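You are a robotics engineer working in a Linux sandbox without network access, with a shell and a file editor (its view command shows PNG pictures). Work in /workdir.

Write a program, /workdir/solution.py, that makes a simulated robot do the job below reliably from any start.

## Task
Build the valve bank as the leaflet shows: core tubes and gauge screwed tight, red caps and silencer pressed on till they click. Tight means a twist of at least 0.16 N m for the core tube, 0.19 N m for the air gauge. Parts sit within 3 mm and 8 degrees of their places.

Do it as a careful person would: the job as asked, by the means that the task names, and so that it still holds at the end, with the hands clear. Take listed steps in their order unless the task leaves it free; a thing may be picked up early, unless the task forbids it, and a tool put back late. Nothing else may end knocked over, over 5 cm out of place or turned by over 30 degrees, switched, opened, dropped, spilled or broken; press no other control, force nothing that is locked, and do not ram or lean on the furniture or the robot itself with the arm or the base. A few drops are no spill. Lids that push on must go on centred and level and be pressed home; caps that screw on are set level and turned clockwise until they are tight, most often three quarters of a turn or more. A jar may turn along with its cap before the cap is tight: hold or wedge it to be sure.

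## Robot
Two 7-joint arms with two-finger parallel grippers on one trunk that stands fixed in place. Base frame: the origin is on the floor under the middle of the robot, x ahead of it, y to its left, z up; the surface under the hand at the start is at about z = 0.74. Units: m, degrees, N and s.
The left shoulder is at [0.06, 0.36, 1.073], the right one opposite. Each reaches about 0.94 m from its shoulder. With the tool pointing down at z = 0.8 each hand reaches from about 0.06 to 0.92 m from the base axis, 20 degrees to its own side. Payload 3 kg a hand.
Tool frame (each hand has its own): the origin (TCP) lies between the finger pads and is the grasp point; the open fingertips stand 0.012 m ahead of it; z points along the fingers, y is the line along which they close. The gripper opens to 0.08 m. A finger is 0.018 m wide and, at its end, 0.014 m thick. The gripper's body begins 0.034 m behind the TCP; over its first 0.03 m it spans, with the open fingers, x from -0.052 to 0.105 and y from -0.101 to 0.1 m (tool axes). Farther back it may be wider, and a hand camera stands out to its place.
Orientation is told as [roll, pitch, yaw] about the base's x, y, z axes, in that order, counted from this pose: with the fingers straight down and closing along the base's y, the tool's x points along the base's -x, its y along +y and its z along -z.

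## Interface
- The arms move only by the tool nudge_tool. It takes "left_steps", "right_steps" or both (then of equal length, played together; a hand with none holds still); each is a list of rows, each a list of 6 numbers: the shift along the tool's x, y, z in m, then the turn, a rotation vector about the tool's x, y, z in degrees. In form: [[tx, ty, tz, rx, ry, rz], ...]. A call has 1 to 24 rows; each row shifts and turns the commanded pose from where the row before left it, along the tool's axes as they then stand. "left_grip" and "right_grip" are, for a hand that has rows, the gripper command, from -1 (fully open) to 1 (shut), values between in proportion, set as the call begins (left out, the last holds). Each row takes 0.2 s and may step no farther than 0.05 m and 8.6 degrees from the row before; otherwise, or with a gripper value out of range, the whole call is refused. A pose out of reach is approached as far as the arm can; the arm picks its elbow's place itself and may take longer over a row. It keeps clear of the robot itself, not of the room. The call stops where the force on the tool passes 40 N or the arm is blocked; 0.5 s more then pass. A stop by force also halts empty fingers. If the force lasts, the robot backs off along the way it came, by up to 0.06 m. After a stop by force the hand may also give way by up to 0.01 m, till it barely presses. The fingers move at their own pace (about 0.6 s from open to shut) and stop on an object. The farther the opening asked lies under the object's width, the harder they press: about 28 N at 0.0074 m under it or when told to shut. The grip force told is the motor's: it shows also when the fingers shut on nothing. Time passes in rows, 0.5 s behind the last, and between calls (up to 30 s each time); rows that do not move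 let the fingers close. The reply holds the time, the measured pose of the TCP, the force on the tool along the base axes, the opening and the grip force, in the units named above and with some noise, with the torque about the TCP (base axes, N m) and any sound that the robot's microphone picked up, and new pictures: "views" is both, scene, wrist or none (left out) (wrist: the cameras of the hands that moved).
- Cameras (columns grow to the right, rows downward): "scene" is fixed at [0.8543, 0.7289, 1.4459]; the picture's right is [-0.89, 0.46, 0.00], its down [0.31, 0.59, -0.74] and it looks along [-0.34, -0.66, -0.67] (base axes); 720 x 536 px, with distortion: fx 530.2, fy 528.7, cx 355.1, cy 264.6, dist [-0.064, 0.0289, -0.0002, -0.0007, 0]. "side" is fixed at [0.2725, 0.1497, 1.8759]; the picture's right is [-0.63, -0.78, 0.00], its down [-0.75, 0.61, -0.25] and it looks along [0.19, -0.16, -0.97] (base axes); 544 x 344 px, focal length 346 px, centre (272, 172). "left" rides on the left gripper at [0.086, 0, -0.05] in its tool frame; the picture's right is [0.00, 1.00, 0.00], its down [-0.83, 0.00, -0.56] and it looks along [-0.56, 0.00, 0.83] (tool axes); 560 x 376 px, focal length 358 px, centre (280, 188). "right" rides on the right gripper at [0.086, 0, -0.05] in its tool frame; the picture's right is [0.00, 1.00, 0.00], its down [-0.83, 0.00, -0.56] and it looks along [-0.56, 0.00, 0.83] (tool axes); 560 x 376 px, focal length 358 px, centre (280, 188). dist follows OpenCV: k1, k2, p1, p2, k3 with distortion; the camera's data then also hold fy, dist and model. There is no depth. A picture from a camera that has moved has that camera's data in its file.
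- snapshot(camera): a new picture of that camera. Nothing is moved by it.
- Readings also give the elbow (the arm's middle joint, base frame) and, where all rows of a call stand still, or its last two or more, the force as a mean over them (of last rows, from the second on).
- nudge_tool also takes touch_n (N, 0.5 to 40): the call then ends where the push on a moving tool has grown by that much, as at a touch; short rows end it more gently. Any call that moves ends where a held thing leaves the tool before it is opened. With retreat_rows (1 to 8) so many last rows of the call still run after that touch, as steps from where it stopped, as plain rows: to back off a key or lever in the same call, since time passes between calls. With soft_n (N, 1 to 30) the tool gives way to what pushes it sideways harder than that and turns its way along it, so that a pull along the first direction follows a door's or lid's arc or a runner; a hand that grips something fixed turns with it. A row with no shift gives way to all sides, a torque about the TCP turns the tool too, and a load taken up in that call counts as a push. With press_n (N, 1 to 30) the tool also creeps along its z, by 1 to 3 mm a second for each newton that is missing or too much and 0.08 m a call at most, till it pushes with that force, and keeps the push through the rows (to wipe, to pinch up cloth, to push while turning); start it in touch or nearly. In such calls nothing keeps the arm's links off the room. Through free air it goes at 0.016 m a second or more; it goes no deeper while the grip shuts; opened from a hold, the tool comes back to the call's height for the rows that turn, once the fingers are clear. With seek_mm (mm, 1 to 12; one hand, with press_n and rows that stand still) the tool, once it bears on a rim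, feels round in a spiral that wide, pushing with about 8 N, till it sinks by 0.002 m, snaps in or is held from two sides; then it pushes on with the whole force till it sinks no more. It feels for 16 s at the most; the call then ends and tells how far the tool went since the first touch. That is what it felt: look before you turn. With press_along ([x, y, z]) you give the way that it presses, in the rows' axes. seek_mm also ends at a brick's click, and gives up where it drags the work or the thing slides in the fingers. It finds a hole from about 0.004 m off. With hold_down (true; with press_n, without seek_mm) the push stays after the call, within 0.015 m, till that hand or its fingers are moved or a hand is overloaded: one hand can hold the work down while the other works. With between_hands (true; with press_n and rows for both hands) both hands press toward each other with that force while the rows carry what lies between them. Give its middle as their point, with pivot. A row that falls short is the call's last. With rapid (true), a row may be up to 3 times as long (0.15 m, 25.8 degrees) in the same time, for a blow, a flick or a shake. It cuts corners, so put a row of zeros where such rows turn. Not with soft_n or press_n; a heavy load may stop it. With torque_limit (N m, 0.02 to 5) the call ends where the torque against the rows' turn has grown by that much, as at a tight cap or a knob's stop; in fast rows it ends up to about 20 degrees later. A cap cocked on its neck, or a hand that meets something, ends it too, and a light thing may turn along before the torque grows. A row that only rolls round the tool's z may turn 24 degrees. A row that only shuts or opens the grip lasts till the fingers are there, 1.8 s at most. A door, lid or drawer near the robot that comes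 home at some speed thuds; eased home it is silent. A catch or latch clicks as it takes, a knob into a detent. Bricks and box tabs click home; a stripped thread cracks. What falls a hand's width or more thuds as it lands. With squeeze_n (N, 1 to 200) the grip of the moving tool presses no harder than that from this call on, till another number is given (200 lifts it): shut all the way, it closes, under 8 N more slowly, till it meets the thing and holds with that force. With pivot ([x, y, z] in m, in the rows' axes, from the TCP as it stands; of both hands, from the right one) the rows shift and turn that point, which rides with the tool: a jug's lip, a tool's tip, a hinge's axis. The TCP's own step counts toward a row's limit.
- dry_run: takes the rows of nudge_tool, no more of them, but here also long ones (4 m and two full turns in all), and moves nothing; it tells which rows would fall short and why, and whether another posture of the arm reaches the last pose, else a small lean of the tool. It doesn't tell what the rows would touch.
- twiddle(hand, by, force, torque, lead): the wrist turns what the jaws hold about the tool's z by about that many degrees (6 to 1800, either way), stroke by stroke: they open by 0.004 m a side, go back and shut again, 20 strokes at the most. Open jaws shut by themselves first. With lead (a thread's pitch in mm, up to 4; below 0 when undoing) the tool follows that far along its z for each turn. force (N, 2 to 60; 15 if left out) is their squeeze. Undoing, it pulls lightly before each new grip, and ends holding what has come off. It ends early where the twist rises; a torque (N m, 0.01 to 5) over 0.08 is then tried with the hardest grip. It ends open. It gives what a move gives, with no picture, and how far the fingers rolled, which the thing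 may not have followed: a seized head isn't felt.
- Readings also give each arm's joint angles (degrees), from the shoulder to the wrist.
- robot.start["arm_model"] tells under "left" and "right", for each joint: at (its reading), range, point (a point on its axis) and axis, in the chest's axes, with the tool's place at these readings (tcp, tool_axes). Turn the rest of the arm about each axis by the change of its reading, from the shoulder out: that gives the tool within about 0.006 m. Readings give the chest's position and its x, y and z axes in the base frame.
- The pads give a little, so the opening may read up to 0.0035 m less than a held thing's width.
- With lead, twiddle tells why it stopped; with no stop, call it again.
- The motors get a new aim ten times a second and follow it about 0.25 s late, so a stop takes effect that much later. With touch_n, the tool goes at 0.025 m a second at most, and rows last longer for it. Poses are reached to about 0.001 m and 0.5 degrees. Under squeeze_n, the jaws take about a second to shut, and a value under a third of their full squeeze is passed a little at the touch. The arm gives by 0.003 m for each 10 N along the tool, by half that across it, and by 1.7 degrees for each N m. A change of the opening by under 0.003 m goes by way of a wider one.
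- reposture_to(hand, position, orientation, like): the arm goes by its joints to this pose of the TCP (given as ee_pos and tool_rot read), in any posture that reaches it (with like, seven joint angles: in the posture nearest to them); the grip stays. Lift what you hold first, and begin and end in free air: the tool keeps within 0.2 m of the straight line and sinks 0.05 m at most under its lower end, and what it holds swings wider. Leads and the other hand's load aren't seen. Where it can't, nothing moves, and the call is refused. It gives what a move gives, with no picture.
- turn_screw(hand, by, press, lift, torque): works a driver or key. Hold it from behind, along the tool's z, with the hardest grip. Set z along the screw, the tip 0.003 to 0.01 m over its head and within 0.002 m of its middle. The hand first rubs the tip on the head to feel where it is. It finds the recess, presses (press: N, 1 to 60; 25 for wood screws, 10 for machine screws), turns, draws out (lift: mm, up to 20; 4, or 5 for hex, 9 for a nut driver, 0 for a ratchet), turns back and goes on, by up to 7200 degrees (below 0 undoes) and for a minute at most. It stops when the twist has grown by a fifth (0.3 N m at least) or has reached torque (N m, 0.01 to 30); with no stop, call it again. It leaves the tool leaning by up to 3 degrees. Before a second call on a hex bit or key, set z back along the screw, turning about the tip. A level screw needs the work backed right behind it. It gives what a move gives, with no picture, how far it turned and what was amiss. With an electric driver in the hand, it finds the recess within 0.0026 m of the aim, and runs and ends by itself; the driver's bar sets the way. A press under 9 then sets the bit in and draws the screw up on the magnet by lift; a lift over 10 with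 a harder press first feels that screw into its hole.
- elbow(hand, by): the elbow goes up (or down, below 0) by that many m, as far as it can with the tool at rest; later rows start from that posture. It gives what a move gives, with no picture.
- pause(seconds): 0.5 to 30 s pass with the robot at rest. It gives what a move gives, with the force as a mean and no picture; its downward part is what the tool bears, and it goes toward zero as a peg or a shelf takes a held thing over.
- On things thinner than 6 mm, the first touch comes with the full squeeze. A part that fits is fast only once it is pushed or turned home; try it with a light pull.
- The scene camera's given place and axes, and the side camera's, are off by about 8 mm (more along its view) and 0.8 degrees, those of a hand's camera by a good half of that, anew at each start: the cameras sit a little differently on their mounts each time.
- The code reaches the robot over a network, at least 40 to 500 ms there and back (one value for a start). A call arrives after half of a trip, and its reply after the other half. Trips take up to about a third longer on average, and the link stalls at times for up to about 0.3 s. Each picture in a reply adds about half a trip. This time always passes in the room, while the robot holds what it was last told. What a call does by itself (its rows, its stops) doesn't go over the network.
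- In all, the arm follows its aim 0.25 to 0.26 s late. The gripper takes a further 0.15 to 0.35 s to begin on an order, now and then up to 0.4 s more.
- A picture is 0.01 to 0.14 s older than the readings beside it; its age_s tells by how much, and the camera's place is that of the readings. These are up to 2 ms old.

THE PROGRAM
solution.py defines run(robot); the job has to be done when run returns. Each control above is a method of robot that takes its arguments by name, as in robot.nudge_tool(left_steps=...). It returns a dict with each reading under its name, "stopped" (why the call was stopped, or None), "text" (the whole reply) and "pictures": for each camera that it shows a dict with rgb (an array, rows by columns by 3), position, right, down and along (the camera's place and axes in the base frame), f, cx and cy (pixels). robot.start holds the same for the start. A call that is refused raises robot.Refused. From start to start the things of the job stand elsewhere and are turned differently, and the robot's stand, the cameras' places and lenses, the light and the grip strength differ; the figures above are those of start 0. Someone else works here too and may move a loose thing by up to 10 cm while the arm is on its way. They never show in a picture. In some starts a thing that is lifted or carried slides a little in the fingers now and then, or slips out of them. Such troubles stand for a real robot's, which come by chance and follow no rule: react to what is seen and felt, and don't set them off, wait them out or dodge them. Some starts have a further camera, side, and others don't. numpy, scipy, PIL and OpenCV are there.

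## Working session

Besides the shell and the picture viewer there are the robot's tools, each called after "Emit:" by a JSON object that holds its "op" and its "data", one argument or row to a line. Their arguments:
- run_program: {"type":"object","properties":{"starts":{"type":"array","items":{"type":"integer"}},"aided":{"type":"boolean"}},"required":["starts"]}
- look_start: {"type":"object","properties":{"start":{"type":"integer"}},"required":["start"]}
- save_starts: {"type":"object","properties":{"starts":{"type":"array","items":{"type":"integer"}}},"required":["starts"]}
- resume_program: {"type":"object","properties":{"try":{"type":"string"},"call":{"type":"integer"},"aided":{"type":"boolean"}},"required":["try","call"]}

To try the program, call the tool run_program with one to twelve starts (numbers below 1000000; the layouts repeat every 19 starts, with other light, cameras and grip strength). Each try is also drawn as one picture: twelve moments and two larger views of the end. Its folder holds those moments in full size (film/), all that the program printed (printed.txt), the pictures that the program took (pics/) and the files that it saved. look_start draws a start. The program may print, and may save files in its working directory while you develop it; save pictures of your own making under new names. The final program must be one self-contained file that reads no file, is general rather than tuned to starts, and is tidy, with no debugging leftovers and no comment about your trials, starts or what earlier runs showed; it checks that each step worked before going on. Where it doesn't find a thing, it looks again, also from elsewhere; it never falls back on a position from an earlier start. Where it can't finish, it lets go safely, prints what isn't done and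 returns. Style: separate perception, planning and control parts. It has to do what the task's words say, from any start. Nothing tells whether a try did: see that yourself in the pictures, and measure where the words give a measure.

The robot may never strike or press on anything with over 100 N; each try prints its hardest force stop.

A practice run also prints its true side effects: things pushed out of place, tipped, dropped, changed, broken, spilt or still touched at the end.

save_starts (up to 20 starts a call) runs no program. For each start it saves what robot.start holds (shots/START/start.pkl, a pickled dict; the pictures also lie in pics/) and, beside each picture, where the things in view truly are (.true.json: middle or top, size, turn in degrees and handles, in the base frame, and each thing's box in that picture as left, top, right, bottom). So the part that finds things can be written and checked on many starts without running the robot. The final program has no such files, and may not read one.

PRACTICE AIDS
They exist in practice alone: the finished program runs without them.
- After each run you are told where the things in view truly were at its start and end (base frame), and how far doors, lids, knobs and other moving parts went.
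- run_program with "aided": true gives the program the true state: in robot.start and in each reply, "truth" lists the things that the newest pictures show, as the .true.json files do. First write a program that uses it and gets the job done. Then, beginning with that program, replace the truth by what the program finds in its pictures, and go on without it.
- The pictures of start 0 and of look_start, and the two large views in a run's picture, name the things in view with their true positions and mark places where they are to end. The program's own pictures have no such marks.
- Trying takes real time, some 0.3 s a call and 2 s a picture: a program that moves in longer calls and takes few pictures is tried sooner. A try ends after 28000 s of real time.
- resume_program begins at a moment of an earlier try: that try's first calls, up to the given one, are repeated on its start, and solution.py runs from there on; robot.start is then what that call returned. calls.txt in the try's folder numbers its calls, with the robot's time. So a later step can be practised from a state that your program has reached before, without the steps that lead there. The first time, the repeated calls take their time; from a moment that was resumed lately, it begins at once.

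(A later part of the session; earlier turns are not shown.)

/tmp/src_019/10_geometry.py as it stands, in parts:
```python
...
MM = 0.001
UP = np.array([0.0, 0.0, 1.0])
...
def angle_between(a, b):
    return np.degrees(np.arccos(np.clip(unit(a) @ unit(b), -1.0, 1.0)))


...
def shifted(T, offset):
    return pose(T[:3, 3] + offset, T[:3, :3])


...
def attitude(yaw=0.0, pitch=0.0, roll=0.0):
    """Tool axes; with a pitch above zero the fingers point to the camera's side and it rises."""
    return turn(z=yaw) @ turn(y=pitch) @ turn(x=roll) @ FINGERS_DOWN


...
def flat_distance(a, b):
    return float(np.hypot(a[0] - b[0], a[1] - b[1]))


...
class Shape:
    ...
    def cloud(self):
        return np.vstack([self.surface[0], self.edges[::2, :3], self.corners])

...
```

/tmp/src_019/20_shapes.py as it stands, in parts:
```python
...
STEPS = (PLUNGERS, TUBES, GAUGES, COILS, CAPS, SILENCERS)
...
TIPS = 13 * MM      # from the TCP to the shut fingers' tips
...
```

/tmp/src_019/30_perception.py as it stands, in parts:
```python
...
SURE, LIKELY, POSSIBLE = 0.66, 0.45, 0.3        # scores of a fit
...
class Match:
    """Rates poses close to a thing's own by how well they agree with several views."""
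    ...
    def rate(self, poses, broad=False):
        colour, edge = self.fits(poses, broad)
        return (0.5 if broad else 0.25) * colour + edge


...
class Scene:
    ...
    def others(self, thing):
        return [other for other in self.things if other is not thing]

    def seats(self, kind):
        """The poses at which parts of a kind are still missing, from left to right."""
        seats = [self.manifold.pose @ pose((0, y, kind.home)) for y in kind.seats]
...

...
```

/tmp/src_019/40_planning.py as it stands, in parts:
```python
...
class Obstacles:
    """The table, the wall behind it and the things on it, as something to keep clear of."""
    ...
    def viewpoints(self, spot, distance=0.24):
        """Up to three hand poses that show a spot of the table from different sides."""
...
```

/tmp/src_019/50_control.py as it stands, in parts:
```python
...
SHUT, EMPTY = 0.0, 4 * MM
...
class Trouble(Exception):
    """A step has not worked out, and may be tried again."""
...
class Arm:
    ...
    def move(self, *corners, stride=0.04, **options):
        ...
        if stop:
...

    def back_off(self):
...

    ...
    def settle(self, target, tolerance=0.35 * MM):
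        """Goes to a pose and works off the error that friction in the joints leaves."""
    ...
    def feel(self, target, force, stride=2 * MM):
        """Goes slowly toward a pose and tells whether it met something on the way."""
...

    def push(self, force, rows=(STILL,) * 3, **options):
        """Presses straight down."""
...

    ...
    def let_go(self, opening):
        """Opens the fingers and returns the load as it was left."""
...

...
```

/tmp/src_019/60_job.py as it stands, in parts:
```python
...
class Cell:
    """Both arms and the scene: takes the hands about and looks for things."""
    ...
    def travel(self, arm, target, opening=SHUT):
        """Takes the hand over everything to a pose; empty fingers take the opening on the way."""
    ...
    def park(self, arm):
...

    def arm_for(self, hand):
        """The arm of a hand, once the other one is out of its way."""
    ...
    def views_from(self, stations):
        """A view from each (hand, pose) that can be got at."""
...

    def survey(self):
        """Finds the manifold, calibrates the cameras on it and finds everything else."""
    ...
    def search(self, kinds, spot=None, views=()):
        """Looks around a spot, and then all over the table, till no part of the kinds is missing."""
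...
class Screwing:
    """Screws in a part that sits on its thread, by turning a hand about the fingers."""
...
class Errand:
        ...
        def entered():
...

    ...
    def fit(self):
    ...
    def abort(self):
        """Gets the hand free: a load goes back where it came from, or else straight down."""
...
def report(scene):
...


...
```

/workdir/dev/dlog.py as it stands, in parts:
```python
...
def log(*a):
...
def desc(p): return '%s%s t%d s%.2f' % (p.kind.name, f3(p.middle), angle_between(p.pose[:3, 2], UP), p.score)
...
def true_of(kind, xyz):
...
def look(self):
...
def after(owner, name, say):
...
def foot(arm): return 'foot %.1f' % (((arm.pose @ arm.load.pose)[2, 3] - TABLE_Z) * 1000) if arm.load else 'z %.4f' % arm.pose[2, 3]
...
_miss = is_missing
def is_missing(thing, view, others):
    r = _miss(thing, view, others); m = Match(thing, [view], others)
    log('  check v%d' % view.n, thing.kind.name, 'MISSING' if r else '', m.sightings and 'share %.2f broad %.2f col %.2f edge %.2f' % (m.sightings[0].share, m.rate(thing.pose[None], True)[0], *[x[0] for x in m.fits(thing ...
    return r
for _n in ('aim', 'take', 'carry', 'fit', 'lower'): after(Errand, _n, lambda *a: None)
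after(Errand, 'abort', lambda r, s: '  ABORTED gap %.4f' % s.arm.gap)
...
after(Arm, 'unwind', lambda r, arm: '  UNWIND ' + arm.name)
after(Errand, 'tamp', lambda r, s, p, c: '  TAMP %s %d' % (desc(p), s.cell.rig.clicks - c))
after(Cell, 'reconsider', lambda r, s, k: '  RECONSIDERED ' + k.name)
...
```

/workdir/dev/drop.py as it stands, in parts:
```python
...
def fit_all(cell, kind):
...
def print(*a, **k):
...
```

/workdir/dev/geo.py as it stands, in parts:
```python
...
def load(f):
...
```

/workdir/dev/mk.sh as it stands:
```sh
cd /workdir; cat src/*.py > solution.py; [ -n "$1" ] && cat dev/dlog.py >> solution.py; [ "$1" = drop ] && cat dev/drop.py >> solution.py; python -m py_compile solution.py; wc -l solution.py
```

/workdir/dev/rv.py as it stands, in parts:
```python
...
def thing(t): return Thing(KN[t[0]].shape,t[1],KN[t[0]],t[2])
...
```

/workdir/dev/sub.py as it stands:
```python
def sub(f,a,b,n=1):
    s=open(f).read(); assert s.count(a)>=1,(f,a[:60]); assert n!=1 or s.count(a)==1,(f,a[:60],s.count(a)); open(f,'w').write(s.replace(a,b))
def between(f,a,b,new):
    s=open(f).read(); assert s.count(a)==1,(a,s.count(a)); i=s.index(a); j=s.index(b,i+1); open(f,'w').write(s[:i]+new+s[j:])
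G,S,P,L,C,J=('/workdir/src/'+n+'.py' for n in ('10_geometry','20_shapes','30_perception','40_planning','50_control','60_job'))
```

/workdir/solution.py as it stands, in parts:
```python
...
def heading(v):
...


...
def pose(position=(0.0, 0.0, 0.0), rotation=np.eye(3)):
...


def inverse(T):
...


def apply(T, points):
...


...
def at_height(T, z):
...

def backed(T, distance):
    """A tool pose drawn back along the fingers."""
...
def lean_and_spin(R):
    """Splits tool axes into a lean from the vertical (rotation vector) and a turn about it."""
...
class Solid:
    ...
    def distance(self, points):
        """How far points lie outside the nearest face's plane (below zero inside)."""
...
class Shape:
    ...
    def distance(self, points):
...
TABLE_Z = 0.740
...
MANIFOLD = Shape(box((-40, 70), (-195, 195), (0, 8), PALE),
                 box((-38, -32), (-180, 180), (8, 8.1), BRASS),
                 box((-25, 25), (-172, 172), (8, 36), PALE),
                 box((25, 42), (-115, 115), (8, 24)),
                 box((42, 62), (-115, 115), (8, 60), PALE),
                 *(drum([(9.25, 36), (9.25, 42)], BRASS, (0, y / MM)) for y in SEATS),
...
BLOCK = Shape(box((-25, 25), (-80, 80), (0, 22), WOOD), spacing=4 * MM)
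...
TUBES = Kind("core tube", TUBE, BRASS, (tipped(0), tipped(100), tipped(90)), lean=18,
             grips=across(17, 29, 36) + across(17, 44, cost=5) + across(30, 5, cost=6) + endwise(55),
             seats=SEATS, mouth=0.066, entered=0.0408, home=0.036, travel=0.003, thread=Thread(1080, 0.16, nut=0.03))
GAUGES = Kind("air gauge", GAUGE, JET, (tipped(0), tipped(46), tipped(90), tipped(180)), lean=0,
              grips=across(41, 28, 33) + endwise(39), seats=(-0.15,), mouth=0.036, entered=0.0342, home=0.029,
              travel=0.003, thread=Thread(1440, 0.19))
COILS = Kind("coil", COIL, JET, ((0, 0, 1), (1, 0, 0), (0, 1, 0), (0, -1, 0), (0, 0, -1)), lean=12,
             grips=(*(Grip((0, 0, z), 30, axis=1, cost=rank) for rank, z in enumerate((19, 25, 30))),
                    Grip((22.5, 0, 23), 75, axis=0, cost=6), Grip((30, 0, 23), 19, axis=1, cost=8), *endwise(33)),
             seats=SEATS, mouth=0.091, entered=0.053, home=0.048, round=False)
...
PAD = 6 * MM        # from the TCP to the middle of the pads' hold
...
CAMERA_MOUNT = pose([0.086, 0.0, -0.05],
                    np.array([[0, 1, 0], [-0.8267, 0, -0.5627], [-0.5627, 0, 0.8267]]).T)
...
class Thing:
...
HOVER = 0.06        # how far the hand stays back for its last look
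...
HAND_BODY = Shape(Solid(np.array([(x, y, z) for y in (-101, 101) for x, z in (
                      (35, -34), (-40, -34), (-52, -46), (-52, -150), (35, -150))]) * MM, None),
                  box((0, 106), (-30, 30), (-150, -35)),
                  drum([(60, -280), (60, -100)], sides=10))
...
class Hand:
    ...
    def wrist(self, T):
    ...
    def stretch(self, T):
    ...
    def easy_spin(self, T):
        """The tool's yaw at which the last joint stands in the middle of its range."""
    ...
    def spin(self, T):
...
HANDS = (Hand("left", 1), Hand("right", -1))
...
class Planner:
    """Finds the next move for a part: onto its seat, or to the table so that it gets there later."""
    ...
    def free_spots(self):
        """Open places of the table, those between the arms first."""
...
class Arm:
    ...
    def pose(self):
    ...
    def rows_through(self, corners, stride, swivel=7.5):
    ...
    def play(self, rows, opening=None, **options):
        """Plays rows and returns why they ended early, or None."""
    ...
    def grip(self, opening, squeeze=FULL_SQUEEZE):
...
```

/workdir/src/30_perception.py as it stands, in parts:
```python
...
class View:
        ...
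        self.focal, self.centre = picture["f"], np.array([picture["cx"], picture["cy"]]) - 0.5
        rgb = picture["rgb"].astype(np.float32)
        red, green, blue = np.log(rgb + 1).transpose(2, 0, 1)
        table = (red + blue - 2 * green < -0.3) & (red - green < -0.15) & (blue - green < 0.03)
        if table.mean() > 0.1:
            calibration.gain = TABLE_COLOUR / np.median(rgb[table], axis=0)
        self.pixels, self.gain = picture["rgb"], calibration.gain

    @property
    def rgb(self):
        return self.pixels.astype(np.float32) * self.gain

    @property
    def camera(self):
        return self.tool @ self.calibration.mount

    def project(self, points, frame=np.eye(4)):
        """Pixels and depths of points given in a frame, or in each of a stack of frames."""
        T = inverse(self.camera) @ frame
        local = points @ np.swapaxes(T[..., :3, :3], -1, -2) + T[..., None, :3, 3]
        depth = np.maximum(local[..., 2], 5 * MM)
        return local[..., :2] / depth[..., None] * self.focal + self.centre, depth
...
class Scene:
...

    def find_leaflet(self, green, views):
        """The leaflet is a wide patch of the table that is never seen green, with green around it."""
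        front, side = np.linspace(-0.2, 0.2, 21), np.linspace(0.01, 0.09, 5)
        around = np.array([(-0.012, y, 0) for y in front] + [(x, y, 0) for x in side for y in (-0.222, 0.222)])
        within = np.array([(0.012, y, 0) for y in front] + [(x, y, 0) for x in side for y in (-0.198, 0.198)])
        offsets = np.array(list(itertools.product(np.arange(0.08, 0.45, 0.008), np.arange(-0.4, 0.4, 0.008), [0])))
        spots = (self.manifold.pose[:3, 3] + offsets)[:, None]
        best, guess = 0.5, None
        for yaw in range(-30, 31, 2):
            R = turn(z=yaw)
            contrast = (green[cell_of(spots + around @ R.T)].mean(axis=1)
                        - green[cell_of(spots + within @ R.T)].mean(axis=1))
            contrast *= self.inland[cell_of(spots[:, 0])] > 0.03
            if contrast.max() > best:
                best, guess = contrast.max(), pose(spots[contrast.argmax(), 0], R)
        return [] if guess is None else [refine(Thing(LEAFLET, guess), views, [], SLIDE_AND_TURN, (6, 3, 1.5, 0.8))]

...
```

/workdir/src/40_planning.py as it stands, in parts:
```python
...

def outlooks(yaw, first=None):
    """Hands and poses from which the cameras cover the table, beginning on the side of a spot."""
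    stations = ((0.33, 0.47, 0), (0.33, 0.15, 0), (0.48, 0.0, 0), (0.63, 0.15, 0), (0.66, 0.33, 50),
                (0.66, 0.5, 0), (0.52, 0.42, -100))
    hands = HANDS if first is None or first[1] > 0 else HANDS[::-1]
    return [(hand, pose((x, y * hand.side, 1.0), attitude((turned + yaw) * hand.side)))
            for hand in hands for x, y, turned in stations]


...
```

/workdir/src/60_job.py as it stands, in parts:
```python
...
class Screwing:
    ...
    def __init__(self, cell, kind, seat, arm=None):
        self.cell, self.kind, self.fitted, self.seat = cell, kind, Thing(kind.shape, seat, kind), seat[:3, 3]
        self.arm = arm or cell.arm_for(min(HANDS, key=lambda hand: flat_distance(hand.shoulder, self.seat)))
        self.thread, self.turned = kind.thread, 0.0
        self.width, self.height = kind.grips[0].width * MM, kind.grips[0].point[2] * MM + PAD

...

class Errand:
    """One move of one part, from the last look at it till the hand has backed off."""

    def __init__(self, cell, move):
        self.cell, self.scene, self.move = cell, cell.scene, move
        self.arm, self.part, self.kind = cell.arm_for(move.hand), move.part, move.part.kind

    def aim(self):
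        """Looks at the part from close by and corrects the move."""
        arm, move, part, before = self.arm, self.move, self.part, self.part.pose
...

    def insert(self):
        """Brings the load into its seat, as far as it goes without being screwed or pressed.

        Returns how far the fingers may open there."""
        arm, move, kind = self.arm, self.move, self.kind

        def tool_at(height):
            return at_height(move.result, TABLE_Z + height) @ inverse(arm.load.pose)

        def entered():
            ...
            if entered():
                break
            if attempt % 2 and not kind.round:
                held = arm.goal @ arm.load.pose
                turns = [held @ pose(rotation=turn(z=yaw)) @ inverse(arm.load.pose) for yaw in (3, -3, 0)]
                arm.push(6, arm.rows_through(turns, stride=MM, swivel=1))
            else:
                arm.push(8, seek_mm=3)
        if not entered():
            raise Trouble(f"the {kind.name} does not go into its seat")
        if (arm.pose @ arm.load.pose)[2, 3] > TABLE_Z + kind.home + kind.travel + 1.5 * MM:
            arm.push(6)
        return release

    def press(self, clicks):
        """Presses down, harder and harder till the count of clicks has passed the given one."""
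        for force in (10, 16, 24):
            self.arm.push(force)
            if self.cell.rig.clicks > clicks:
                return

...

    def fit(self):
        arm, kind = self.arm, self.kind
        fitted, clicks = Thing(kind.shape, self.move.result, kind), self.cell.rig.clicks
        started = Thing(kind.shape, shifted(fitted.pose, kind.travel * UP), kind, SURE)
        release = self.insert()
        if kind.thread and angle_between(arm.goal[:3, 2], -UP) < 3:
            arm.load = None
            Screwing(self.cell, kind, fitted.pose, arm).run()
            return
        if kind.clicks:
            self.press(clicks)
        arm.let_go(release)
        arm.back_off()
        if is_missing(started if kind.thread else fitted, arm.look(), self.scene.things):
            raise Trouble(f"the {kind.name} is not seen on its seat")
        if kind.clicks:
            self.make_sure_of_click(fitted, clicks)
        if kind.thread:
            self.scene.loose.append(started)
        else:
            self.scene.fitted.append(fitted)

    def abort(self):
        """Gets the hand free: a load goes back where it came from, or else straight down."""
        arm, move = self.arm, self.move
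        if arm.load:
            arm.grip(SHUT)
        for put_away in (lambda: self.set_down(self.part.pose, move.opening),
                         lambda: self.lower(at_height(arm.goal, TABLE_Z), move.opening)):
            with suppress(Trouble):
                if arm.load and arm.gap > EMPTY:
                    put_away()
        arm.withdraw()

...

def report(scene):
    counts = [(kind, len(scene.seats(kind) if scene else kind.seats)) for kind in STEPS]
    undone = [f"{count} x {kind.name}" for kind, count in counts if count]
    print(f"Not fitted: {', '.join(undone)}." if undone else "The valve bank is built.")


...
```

Emit:
{"op": "resume_program", "data": {
  "try": "019_start209",
  "call": 551,
  "aided": true
}}

```text
start 209: the program ran to its end; ended at 989 s after 8 calls; force stops 8, the hardest at 49 N; side effects: none; picture: runs/021_start209/film.png
truly, at the start (base frame, m): valve plunger middle [0.451, 0.153, 0.759], turned -157.0 degrees; valve coil middle [0.439, 0.07, 0.757], turned -147.0 degrees; valve plunger middle [0.545, 0.445, 0.759], turned 30.0 degrees; valve coil middle [0.672, 0.038, 0.757], turned 108.0 degrees; valve plunger middle [0.477, -0.382, 0.759], turned -117.0 degrees; valve coil middle [0.676, -0.044, 0.757], turned 34.0 degrees; valve plunger middle [0.457, -0.181, 0.759], turned -121.0 degrees; valve coil middle [0.442, -0.061, 0.757], turned -77.0 degrees; core tube middle [0.403, 0.15, 0.767], turned -141.0 degrees; coil cap middle [0.697, 0.133, 0.747], turned -126.0 degrees; core tube middle [0.672, 0.435, 0.767], turned -53.0 degrees; coil cap middle [0.634, 0.384, 0.747], turned 8.0 degrees; core tube middle [0.711, -0.169, 0.767], turned 17.0 degrees; coil cap middle [0.387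, -0.351, 0.747], turned 133.0 degrees; core tube middle [0.801, -0.415, 0.767], turned -140.0 degrees; coil cap middle [0.577, -0.497, 0.747], turned 113.0 degrees
truly, at the end (base frame, m): valve plunger middle [0.44, 0.122, 0.746], turned -60.0 degrees; valve coil middle [0.439, 0.07, 0.757], turned -147.0 degrees; valve plunger middle [0.568, 0.07, 0.787], turned 92.0 degrees; valve coil middle [0.672, 0.038, 0.757], turned 108.0 degrees; valve coil middle [0.676, -0.044, 0.757], turned 34.0 degrees; valve coil middle [0.442, -0.061, 0.757], turned -77.0 degrees; core tube middle [0.403, 0.15, 0.767], turned -142.0 degrees; coil cap middle [0.697, 0.133, 0.747], turned -126.0 degrees; core tube middle [0.568, 0.07, 0.805], turned -84.0 degrees; coil cap middle [0.634, 0.384, 0.747], turned 8.0 degrees; core tube middle [0.711, -0.169, 0.767], turned 17.0 degrees; coil cap middle [0.387, -0.351, 0.747], turned 133.0 degrees; core tube middle [0.801, -0.415, 0.767], turned -140.0 degrees; coil cap middle [0.577, -0.497, 0.747], turned 113.0 degrees; air gauge middle [0.625, -0.168, 0.767], turned -34.0 degrees; exhaust silencer middle [0.663, 0.29, 0.762], turned -108.0 degrees
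start 933.6 [0.5408, -0.5341, 1.1224] [-35.0, -22.0, 23.0] [0.0, 1.0, 0.2] [-0.03, 0.0, 0.02] 0.0001 right hand out of reach, approached as far as the arm can: row 3 (row 3: joint 5, 6 at its end (1 is at the shoulder); short by 0.0 m and 0.0 degrees) | stops so far: 8, the hardest at 49 N
seek 947.3 [0.5407, -0.5338, 1.0429] [-35.0, -22.0, 23.0] [-0.2, 0.6, 0.2] [-0.01, -0.02, 0.04] 0.0001 stops so far: 8, the hardest at 49 N
seek 959.8 [0.5403, -0.5341, 0.9627] [-35.0, -22.0, 23.0] [-1.1, -0.5, 0.0] [0.01, -0.01, -0.03] 0.0001 stops so far: 8, the hardest at 49 N
seek 972.4 [0.5399, -0.5336, 0.8826] [-35.0, -22.0, 23.0] [-0.5, 0.5, -0.3] [-0.02, 0.02, 0.0] 0.0001 stops so far: 8, the hardest at 49 N
seek 984.9 [0.5393, -0.5336, 0.8025] [-35.0, -22.0, 23.0] [0.3, 0.1, -0.1] [0.02, 0.01, 0.02] 0.0001 stops so far: 8, the hardest at 49 N
lift 988.5 [0.5399, -0.5342, 0.8229] [-35.0, -21.9, 23.0] [-0.4, 0.4, 0.3] [-0.01, -0.01, -0.01] 0.0001 stops so far: 8, the hardest at 49 N
```

```bash
cd /workdir && python - <<'E'
import cv2,numpy as np,glob
ns='739 745 751 762 767 774 777 781 788 794 805 808'.split()
ims=[]
for n in ns:
    im=cv2.imread(glob.glob(f'runs/019_start203/pics/{n}_*.png')[0]); im=cv2.resize(im,None,fx=0.7,fy=0.7,interpolation=cv2.INTER_AREA); cv2.putText(im,n,(5,22),0,0.8,(0,255,255),2); ims.append(im)
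cv2.imwrite('view/a.png',np.vstack([np.hstack(ims[i:i+4]) for i in range(0,12,4)]))
E
grep -h -c "" runs/020*/log.txt; grep -h "STOP" runs/020*/log.txt | cut -c1-200 | head
```

```text
126
121
```

View /workdir/view/a.png

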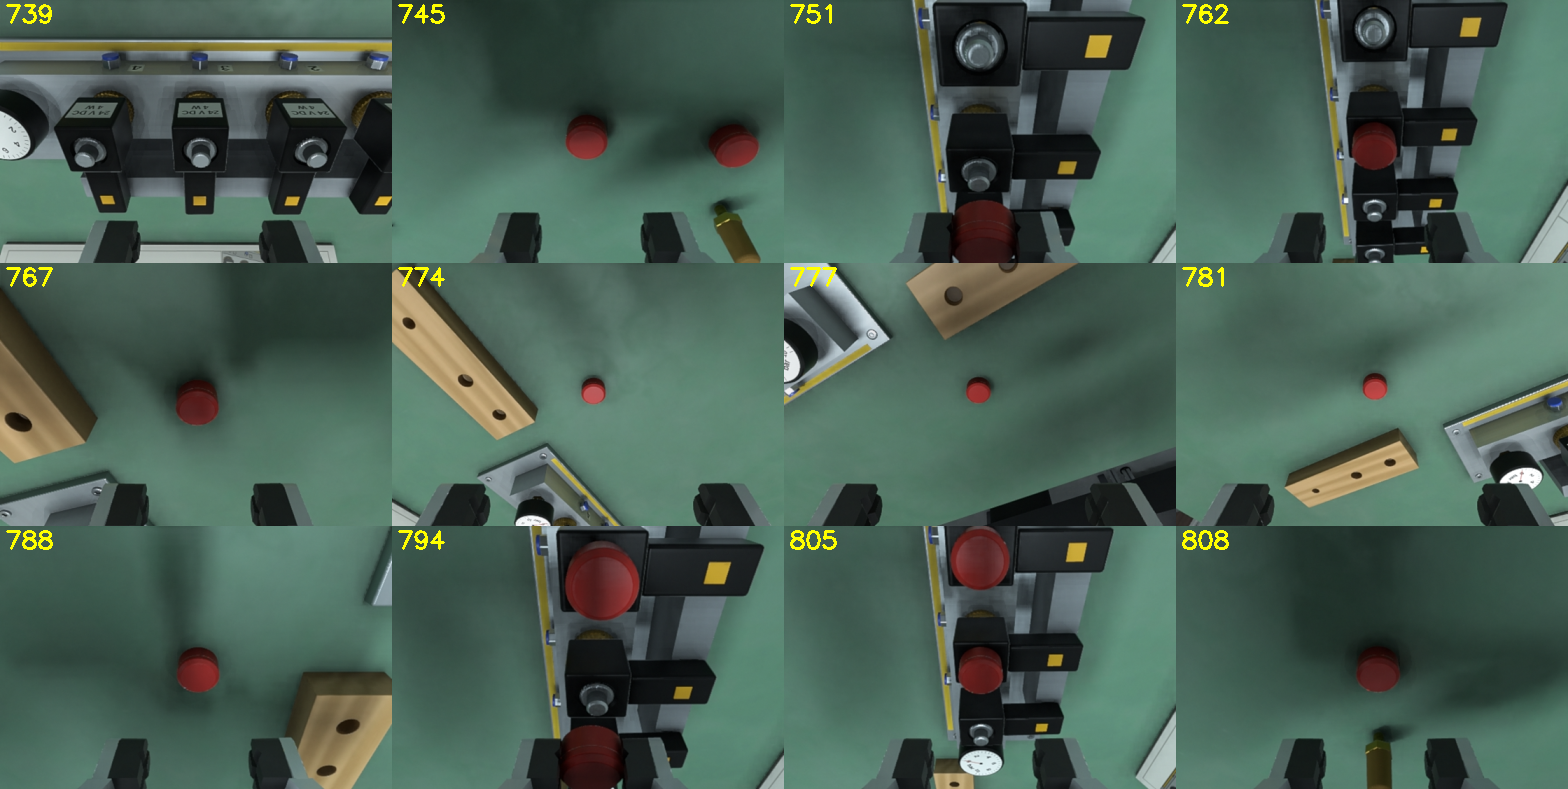

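```bash
cd /workdir && sh dev/mk.sh >/dev/null && ls runs/020_start203 && python - <<'E'
import json,pickle,numpy as np
from solution import *
d=pickle.load(open('runs/020_start203/scene.pkl','rb'))
M=d[0]; print('manifold',M[:3,3].round(3),heading(M[:,0]).round(1),'blocks',[b[:3,3].round(3) for b in d[5]])
for n in ('767_right','788_left'):
    p=json.load(open(f'runs/019_start203/pics/{n}.json'))
    axes=np.column_stack([p['right'],p['down'],p['along']]); cam=pose(p['position'],axes); T=cam@inverse(CAMERA_MOUNT)
    pick=backed(T,-HOVER); hand=HANDS[n.endswith('right')]
    print(n,'pick',pick[:3,3].round(3),np.round(lean_and_spin(pick[:3,:3])[0],1),round(lean_and_spin(pick[:3,:3])[1]),'wrist',hand.wrist(pick).round(3),'stretch',hand.stretch(pick).round(3),'turned',round(hand.spin(pick)-hand.easy_spin(pick)))
    things=[Thing(MANIFOLD,M)]+[Thing(BLOCK,b) for b in d[5]]+[Thing(k.shape,M@pose((0,y,k.home)),k) for k in (GAUGES,COILS,TUBES) for y in k.seats]
    print([(t.kind.name if t.kind else '-',round(1000*HAND_BODY.distance(apply(inverse(pick),t.cloud)).min())) for t in things])
E
grep -n "cap" runs/020_start203/log.txt | grep MOVE | cut -c1-170;  awk '{d=$2-p; p=$2; if(NR>=690 && NR<=730) printf "%s:%.1f%s ", $1,d,substr($4,1,1)}' runs/019_start203/calls.txt
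```

```text
calls.txt
film
film.png
log.txt
pics
printed.txt
replies.txt
scene.pkl
solution.py
views.pkl
manifold [0.618 0.08  0.74 ] 0.0 blocks [array([0.583, 0.4  , 0.74 ]), array([ 0.584, -0.24 ,  0.74 ])]
767_right pick [ 0.493 -0.155  0.757] [-0.1 -0.1  0. ] 70 wrist [ 0.413 -0.192  0.964] stretch 0.406 turned 0
[('-', 48), ('-', 417), ('-', 29), ('air gauge', 50), ('coil', 257), ('coil', 208), ('coil', 161), ('coil', 108), ('core tube', 261), ('core tube', 214), ('core tube', 167), ('core tube', 112)]
788_left pick [ 0.494 -0.151  0.754] [0.1 0.3 0. ] -90 wrist [ 0.438 -0.084  0.961] stretch 0.594 turned 5
[('-', 24), ('-', 365), ('-', 25), ('air gauge', 25), ('coil', 200), ('coil', 140), ('coil', 80), ('coil', 79), ('core tube', 200), ('core tube', 140), ('core tube', 84), ('core tube', 79)]
89:1132 #682 MOVE cap(0.7185 0.4528 0.7470) t0 s0.93 left [0.718 0.453 0.753 y-40 p0] o0.040 -> [0.618 0.110 0.836 y-90 p0] seat c-5.9 
96:1171 #705 MOVE cap(0.4938 -0.1544 0.7470) t0 s1.00 right [0.494 -0.154 0.753 y70 p0] o0.040 -> [0.618 0.050 0.836 y90 p0] seat c-3.9 
104:1211 #729 MOVE cap(0.7795 0.5159 0.7470) t0 s0.91 left [0.779 0.516 0.753 y-30 p0] o0.040 -> [0.618 0.170 0.836 y-90 p0] seat c0.7 
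111:1251 #752 MOVE cap(0.8317 -0.3467 0.7470) t0 s0.98 right [0.832 -0.347 0.753 y50 p0] o0.040 -> [0.618 -0.010 0.836 y90 p0] seat c2.6 
690:1.3n 691:3.0n 692:1.0n 693:1.3n 694:5.1n 695:0.8n 696:1.2n 697:1.0n 698:1.1n 699:1.0n 700:1.1n 701:1.7n 702:3.1n 703:1.2n 704:1.7n 705:1.4n 706:0.9n 707:0.7d 708:3.5n 709:0.7d 710:4.1n 711:0.9n 712:1.3n 713:3.2n 714:1.6n 715:0.6d 716:1.9n 717:0.8n 718:0.3d 719:3.3n 720:0.8n 721:0.3d 722:5.5n 723:1.1n 724:0.8n 725:2.0d 726:4.0n 727:1.2e 728:1.0d 729:5.8n 730:1.5e 
```

```bash
cd /workdir && rm -rf /tmp/src_021 && cp -r src /tmp/src_021 && python - <<'E'
exec(open('/workdir/dev/sub.py').read())
sub(P,'''def is_missing(thing, view, others):
    """Whether a view that ought to show a thing shows that it is not there."""
    match = Match(thing, [view], others)
    return bool(match.sightings) and match.rate(thing.pose[None], broad=True)[0] < 0.6
''','''def is_missing(thing, views, others):
    """Whether every view that ought to show a thing shows that it is not there."""
    matches = [Match(thing, [view], others) for view in views]
    return max((match.rate(thing.pose[None], broad=True)[0] for match in matches if match.sightings), default=1) < 0.6
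''')
sub(J,'''class Errand:
''','''class Pressing:
    """Presses parts home till the count of clicks has reached a number."""

    def __init__(self, cell, arm, clicks):
        self.cell, self.arm, self.clicks = cell, arm, clicks

    @property
    def done(self):
        return self.cell.rig.clicks >= self.clicks

    def press(self):
        """Presses down where the hand is, harder and harder."""
        for force in (10, 16, 24):
            self.arm.push(force)
            if self.done:
                return

    def tamp(self, part):
        """Presses on a part's top with the shut fingertips."""
        arm = self.arm
        top = pose([*part.pose[:2, 3], part.cloud[:, 2].max() + TIPS])
        top[:3, :3] = attitude(arm.hand.spin(arm.goal))
        self.cell.travel(arm, backed(top, 0.03), SHUT)
        arm.settle(backed(top, 6 * MM))
        if arm.feel(backed(top, -3 * MM), force=3, stride=1 * MM):
            self.press()
        arm.back_off()

    def make_sure(self, parts):
        """Tamps one part after the other till the count is right."""
        for part in parts:
            if not self.done:
                self.tamp(part)
        if not self.done:
            raise Trouble("a pressed part has not clicked")


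class Errand:
''')
between(J,'''    def press(self, clicks):
''','''    def abort(self):''','''    def fit(self):
        arm, kind = self.arm, self.kind
        fitted = Thing(kind.shape, self.move.result, kind)
        started = Thing(kind.shape, shifted(fitted.pose, kind.travel * UP), kind, SURE)
        pressing = Pressing(self.cell, arm, self.cell.rig.clicks + 1)
        release = self.insert()
        if kind.thread and angle_between(arm.goal[:3, 2], -UP) < 3:
            arm.load = None
            Screwing(self.cell, kind, fitted.pose, arm).run()
            return
        if kind.clicks:
            pressing.press()
        arm.let_go(release)
        arm.back_off()
        if is_missing(started if kind.thread else fitted, [arm.look()], self.scene.things):
            raise Trouble(f"the {kind.name} is not seen on its seat")
        if kind.clicks:
            pressing.make_sure([fitted, *self.scene.pressed])
        if kind.thread:
            self.scene.loose.append(started)
        else:
            self.scene.fitted.append(fitted)

''')
sub(P,'''    def find_leaflet(self, green, views):''','''    @property
    def pressed(self):
        """The parts that were pressed on till they clicked, the latest first."""
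        return [part for part in reversed(self.fitted) if part.kind.clicks]

    def find_leaflet(self, green, views):''')
sub(J,'''    def insert(self):
''','''    def has_caught(self):
        """Tries with a light pull whether the load has caught in its thread."""
        arm, start = self.arm, self.arm.goal
        if not arm.feel(shifted(start, 10 * MM * UP), force=10, stride=1 * MM):
            return False
        arm.move(start)
        return arm.gap > EMPTY

    def insert(self):
''')
sub(J,'''        if not entered():
            raise Trouble(f"the {kind.name} does not go into its seat")
''','''        if not entered() and not (kind.thread and self.has_caught()):
            raise Trouble(f"the {kind.name} does not go into its seat")
''')
s=open(J).read(); i=s.index('def report(scene):')
open(J,'w').write(s[:i]+'''def check_bank(cell):
    """Looks the whole bank over, and fits or presses again any part that has come off or was heard to pop."""
    scene = cell.scene
    views = list(cell.views_from(Obstacles(scene).viewpoints(scene.manifold.middle, distance=0.3)))
    gone = [part for part in scene.pressed if is_missing(part, views, scene.others(part))]
    scene.fitted = [part for part in scene.fitted if part not in gone]
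    for part in reversed(gone):
        print(f"Trying again: a {part.kind.name} has come off.")
        cell.search([part.kind], spot=part.middle)
        fit_all(cell, part.kind)
    if cell.rig.clicks < len(scene.pressed):
        hand = nearest_hand(scene.manifold.middle)
        Pressing(cell, cell.arm_for(hand), len(scene.pressed)).make_sure(scene.pressed)


def undone(scene):
    counts = [(kind, len(scene.seats(kind) if scene else kind.seats)) for kind in STEPS]
    return ", ".join(f"{count} x {kind.name}" for kind, count in counts if count) or "none"


def run(robot):
    cell = Cell(robot)
    try:
        cell.survey()
        for kind in STEPS:
            fit_all(cell, kind)
        check_bank(cell)
        print("The valve bank is built.")
    except (Trouble, Defeat) as reason:
        print(f"Giving up: {reason}. Parts not fitted: {undone(cell.scene)}.")
    for arm in cell.arms.values():
        with suppress(Trouble):
            cell.park(arm)
''')
sub(J,'cell.arm_for(min(HANDS, key=lambda hand: flat_distance(hand.shoulder, self.seat)))','cell.arm_for(nearest_hand(self.seat))')
sub(L,'''def outlooks(yaw, first=None):''','''def nearest_hand(spot):
    return min(HANDS, key=lambda hand: flat_distance(hand.shoulder, spot))


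def outlooks(yaw, first=None):''')
D='/workdir/dev/dlog.py'
between(D,'def is_missing(thing, view, others):','for _n in','''def is_missing(thing, views, others):
    r = _miss(thing, views, others); ms = [Match(thing, [view], others) for view in views]
    log('  check v%d' % views[0].n, thing.kind.name, 'MISSING' if r else '', [m.sightings and 'share %.2f broad %.2f' % (m.sightings[0].share, m.rate(thing.pose[None], True)[0]) for m in ms], true_of(thing.kind, thing.middle))
    return r
after(Errand, 'has_caught', lambda r, s: '  CAUGHT %s' % r)
''')
sub(D,"after(Errand, 'tamp', lambda r, s, p, c: '  TAMP %s %d' % (desc(p), s.cell.rig.clicks - c))","after(Pressing, 'tamp', lambda r, s, p: '  TAMP %s %s' % (desc(p), s.done))")
E
cat dev/drop.py; sh dev/mk.sh log; awk 'length>120' src/*
```

```text
# ---------------- development: drop every part once ----------------
import random
DROPPED, RNG, LOST = set(), random.Random(), []
def truths(kind):
    robot, found = JOB[0].rig.robot, []
    for cam in ('scene', 'side'):
        try: found += [t for t in robot.snapshot(camera=cam).get('truth') or [] if t['name'] == TN[kind.name]]
        except Exception as e: pass
    sc = JOB[0].scene; out = {}
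    for t in found:
        if all(np.linalg.norm(p.middle - t['centre']) > 0.008 for p in sc.loose + sc.fitted if p.kind is kind): out[tuple(t['centre'])] = t
    return ['m%s tilt %s yaw %s' % (f3(apply(inverse(sc.manifold.pose), t['centre']) * 1000, 0), t['tilt'], t['yaw']) for t in out.values()]
_carry = Errand.carry
def carry(s, result):
    key = (s.kind, len(s.scene.seats(s.kind)))
    if key not in DROPPED and s.kind is CURRENT[0] and RNG.random() < 0.9:
        DROPPED.add(key); arm = s.arm
        corners = s.cell.route(arm, shifted(result, 0.02 * UP) @ inverse(arm.load.pose), SHUT)
        if corners:
            arm.raise_elbow(); rows = arm.rows_through(corners, 0.025); k = min(RNG.randint(3, 11), max(len(rows) - 4, 1))
            arm.play(rows[:k]); arm.load = None; arm.play(rows[k:k + 4], opening=arm.gap + 0.005); arm.grip(SHUT); s.cell.rig.act('pause', seconds=2)
            log('DROP', s.kind.name, 'row', k, 'of', len(rows), 'hand m' + f3(apply(inverse(s.scene.manifold.pose), arm.pose[:3, 3]) * 1000, 0), truths(s.kind))
            raise Trouble('dop')
    return _carry(s, result)
Errand.carry = carry
CURRENT = [None]; _fit_all = fit_all; _scout = scouting; _recon = Cell.reconsider; TRIES = [0]
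def scouting(scene, spot): return itertools.islice(_scout(scene, spot), 10)
def recon(s, kind):
    TRIES[0] += 1
    if TRIES[0] > 1: raise Defeat('harness')
    _recon(s, kind)
Cell.reconsider = recon
def fit_all(cell, kind):
    sc = cell.scene; CURRENT[0] = kind
    def pretend(seat):
        sc.fitted.append(Thing(kind.shape, seat, kind))
    for k, seat in LOST:
        for own in sc.seats(kind):
            if (k, kind) in ((TUBES, COILS), (TUBES, CAPS), (COILS, CAPS)) and flat_distance(own[:, 3], seat[:, 3]) < 0.01: pretend(own)
    for _ in range(3):
        TRIES[0] = 0; n = len(sc.seats(kind))
        try: return _fit_all(cell, kind)
        except Defeat as e:
            log('LOST', kind.name, e, [desc(p) for p in sc.parts(kind)], truths(kind))
            if 'harness' in str(e): break
    for seat in sc.seats(kind): LOST.append((kind, seat)); pretend(seat)
_print = print
def print(*a, **k):
    if k or 'Trying again' not in str(a[0]): _print(*a, **k)
2286 solution.py
```

```bash
cd /workdir && cat > dev/off.py <<'E'


# ---------------- development: undo a cap before the final check; pull on started parts ----------------
import random
RNG = random.Random()
_insert = Errand.insert
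def insert(s):
    r = _insert(s); arm = s.arm
    if s.kind is GAUGES or s.kind is TUBES and len(s.scene.seats(TUBES)) == 4:
        arm.push(8, seek_mm=3); start = arm.goal
        if not s.has_caught():
            arm.feel(shifted(start, -2 * MM * UP), force=4)
        log('  pulled', s.kind.name, foot(arm))
    return r
Errand.insert = insert
_check = check_bank
def check_bank(cell):
    sc = cell.scene; mode = RNG.choice(['away', 'pop', 'away']); part = RNG.choice(sc.pressed[1:] + sc.pressed[:1] * 2)
    arm = cell.arm_for(nearest_hand(part.middle))
    T = pose(apply(part.pose, (0, 0, (part.kind.grips[0].point[2] + 1) * MM + PAD)), attitude(-90 * arm.hand.side))
    cell.travel(arm, backed(T, HOVER), 0.04); arm.feel(T, force=6, stride=5 * MM); arm.settle(T); arm.grip(SHUT)
    stop = arm.play(arm.rows_through([shifted(T, (0.03 if mode == 'away' else 0.008) * UP)], 2 * MM))
    log('UNDO', mode, desc(part), stop, arm.gap, cell.rig.clicks)
    if mode == 'away' and arm.gap > EMPTY:
        arm.load = replace(part, pose=inverse(T) @ part.pose)
        spot = Planner(sc, part).free_spots[0]
        cell.travel(arm, pose(spot + (0, 0, 0.07), T[:3, :3])); arm.feel(at_height(arm.goal, TABLE_Z), force=2); arm.load = None
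    arm.grip(0.04); arm.back_off()
    _check(cell)
E
sh dev/mk.sh log && cat dev/off.py >> solution.py && python -m py_compile solution.py
```

```text
2286 solution.py
```

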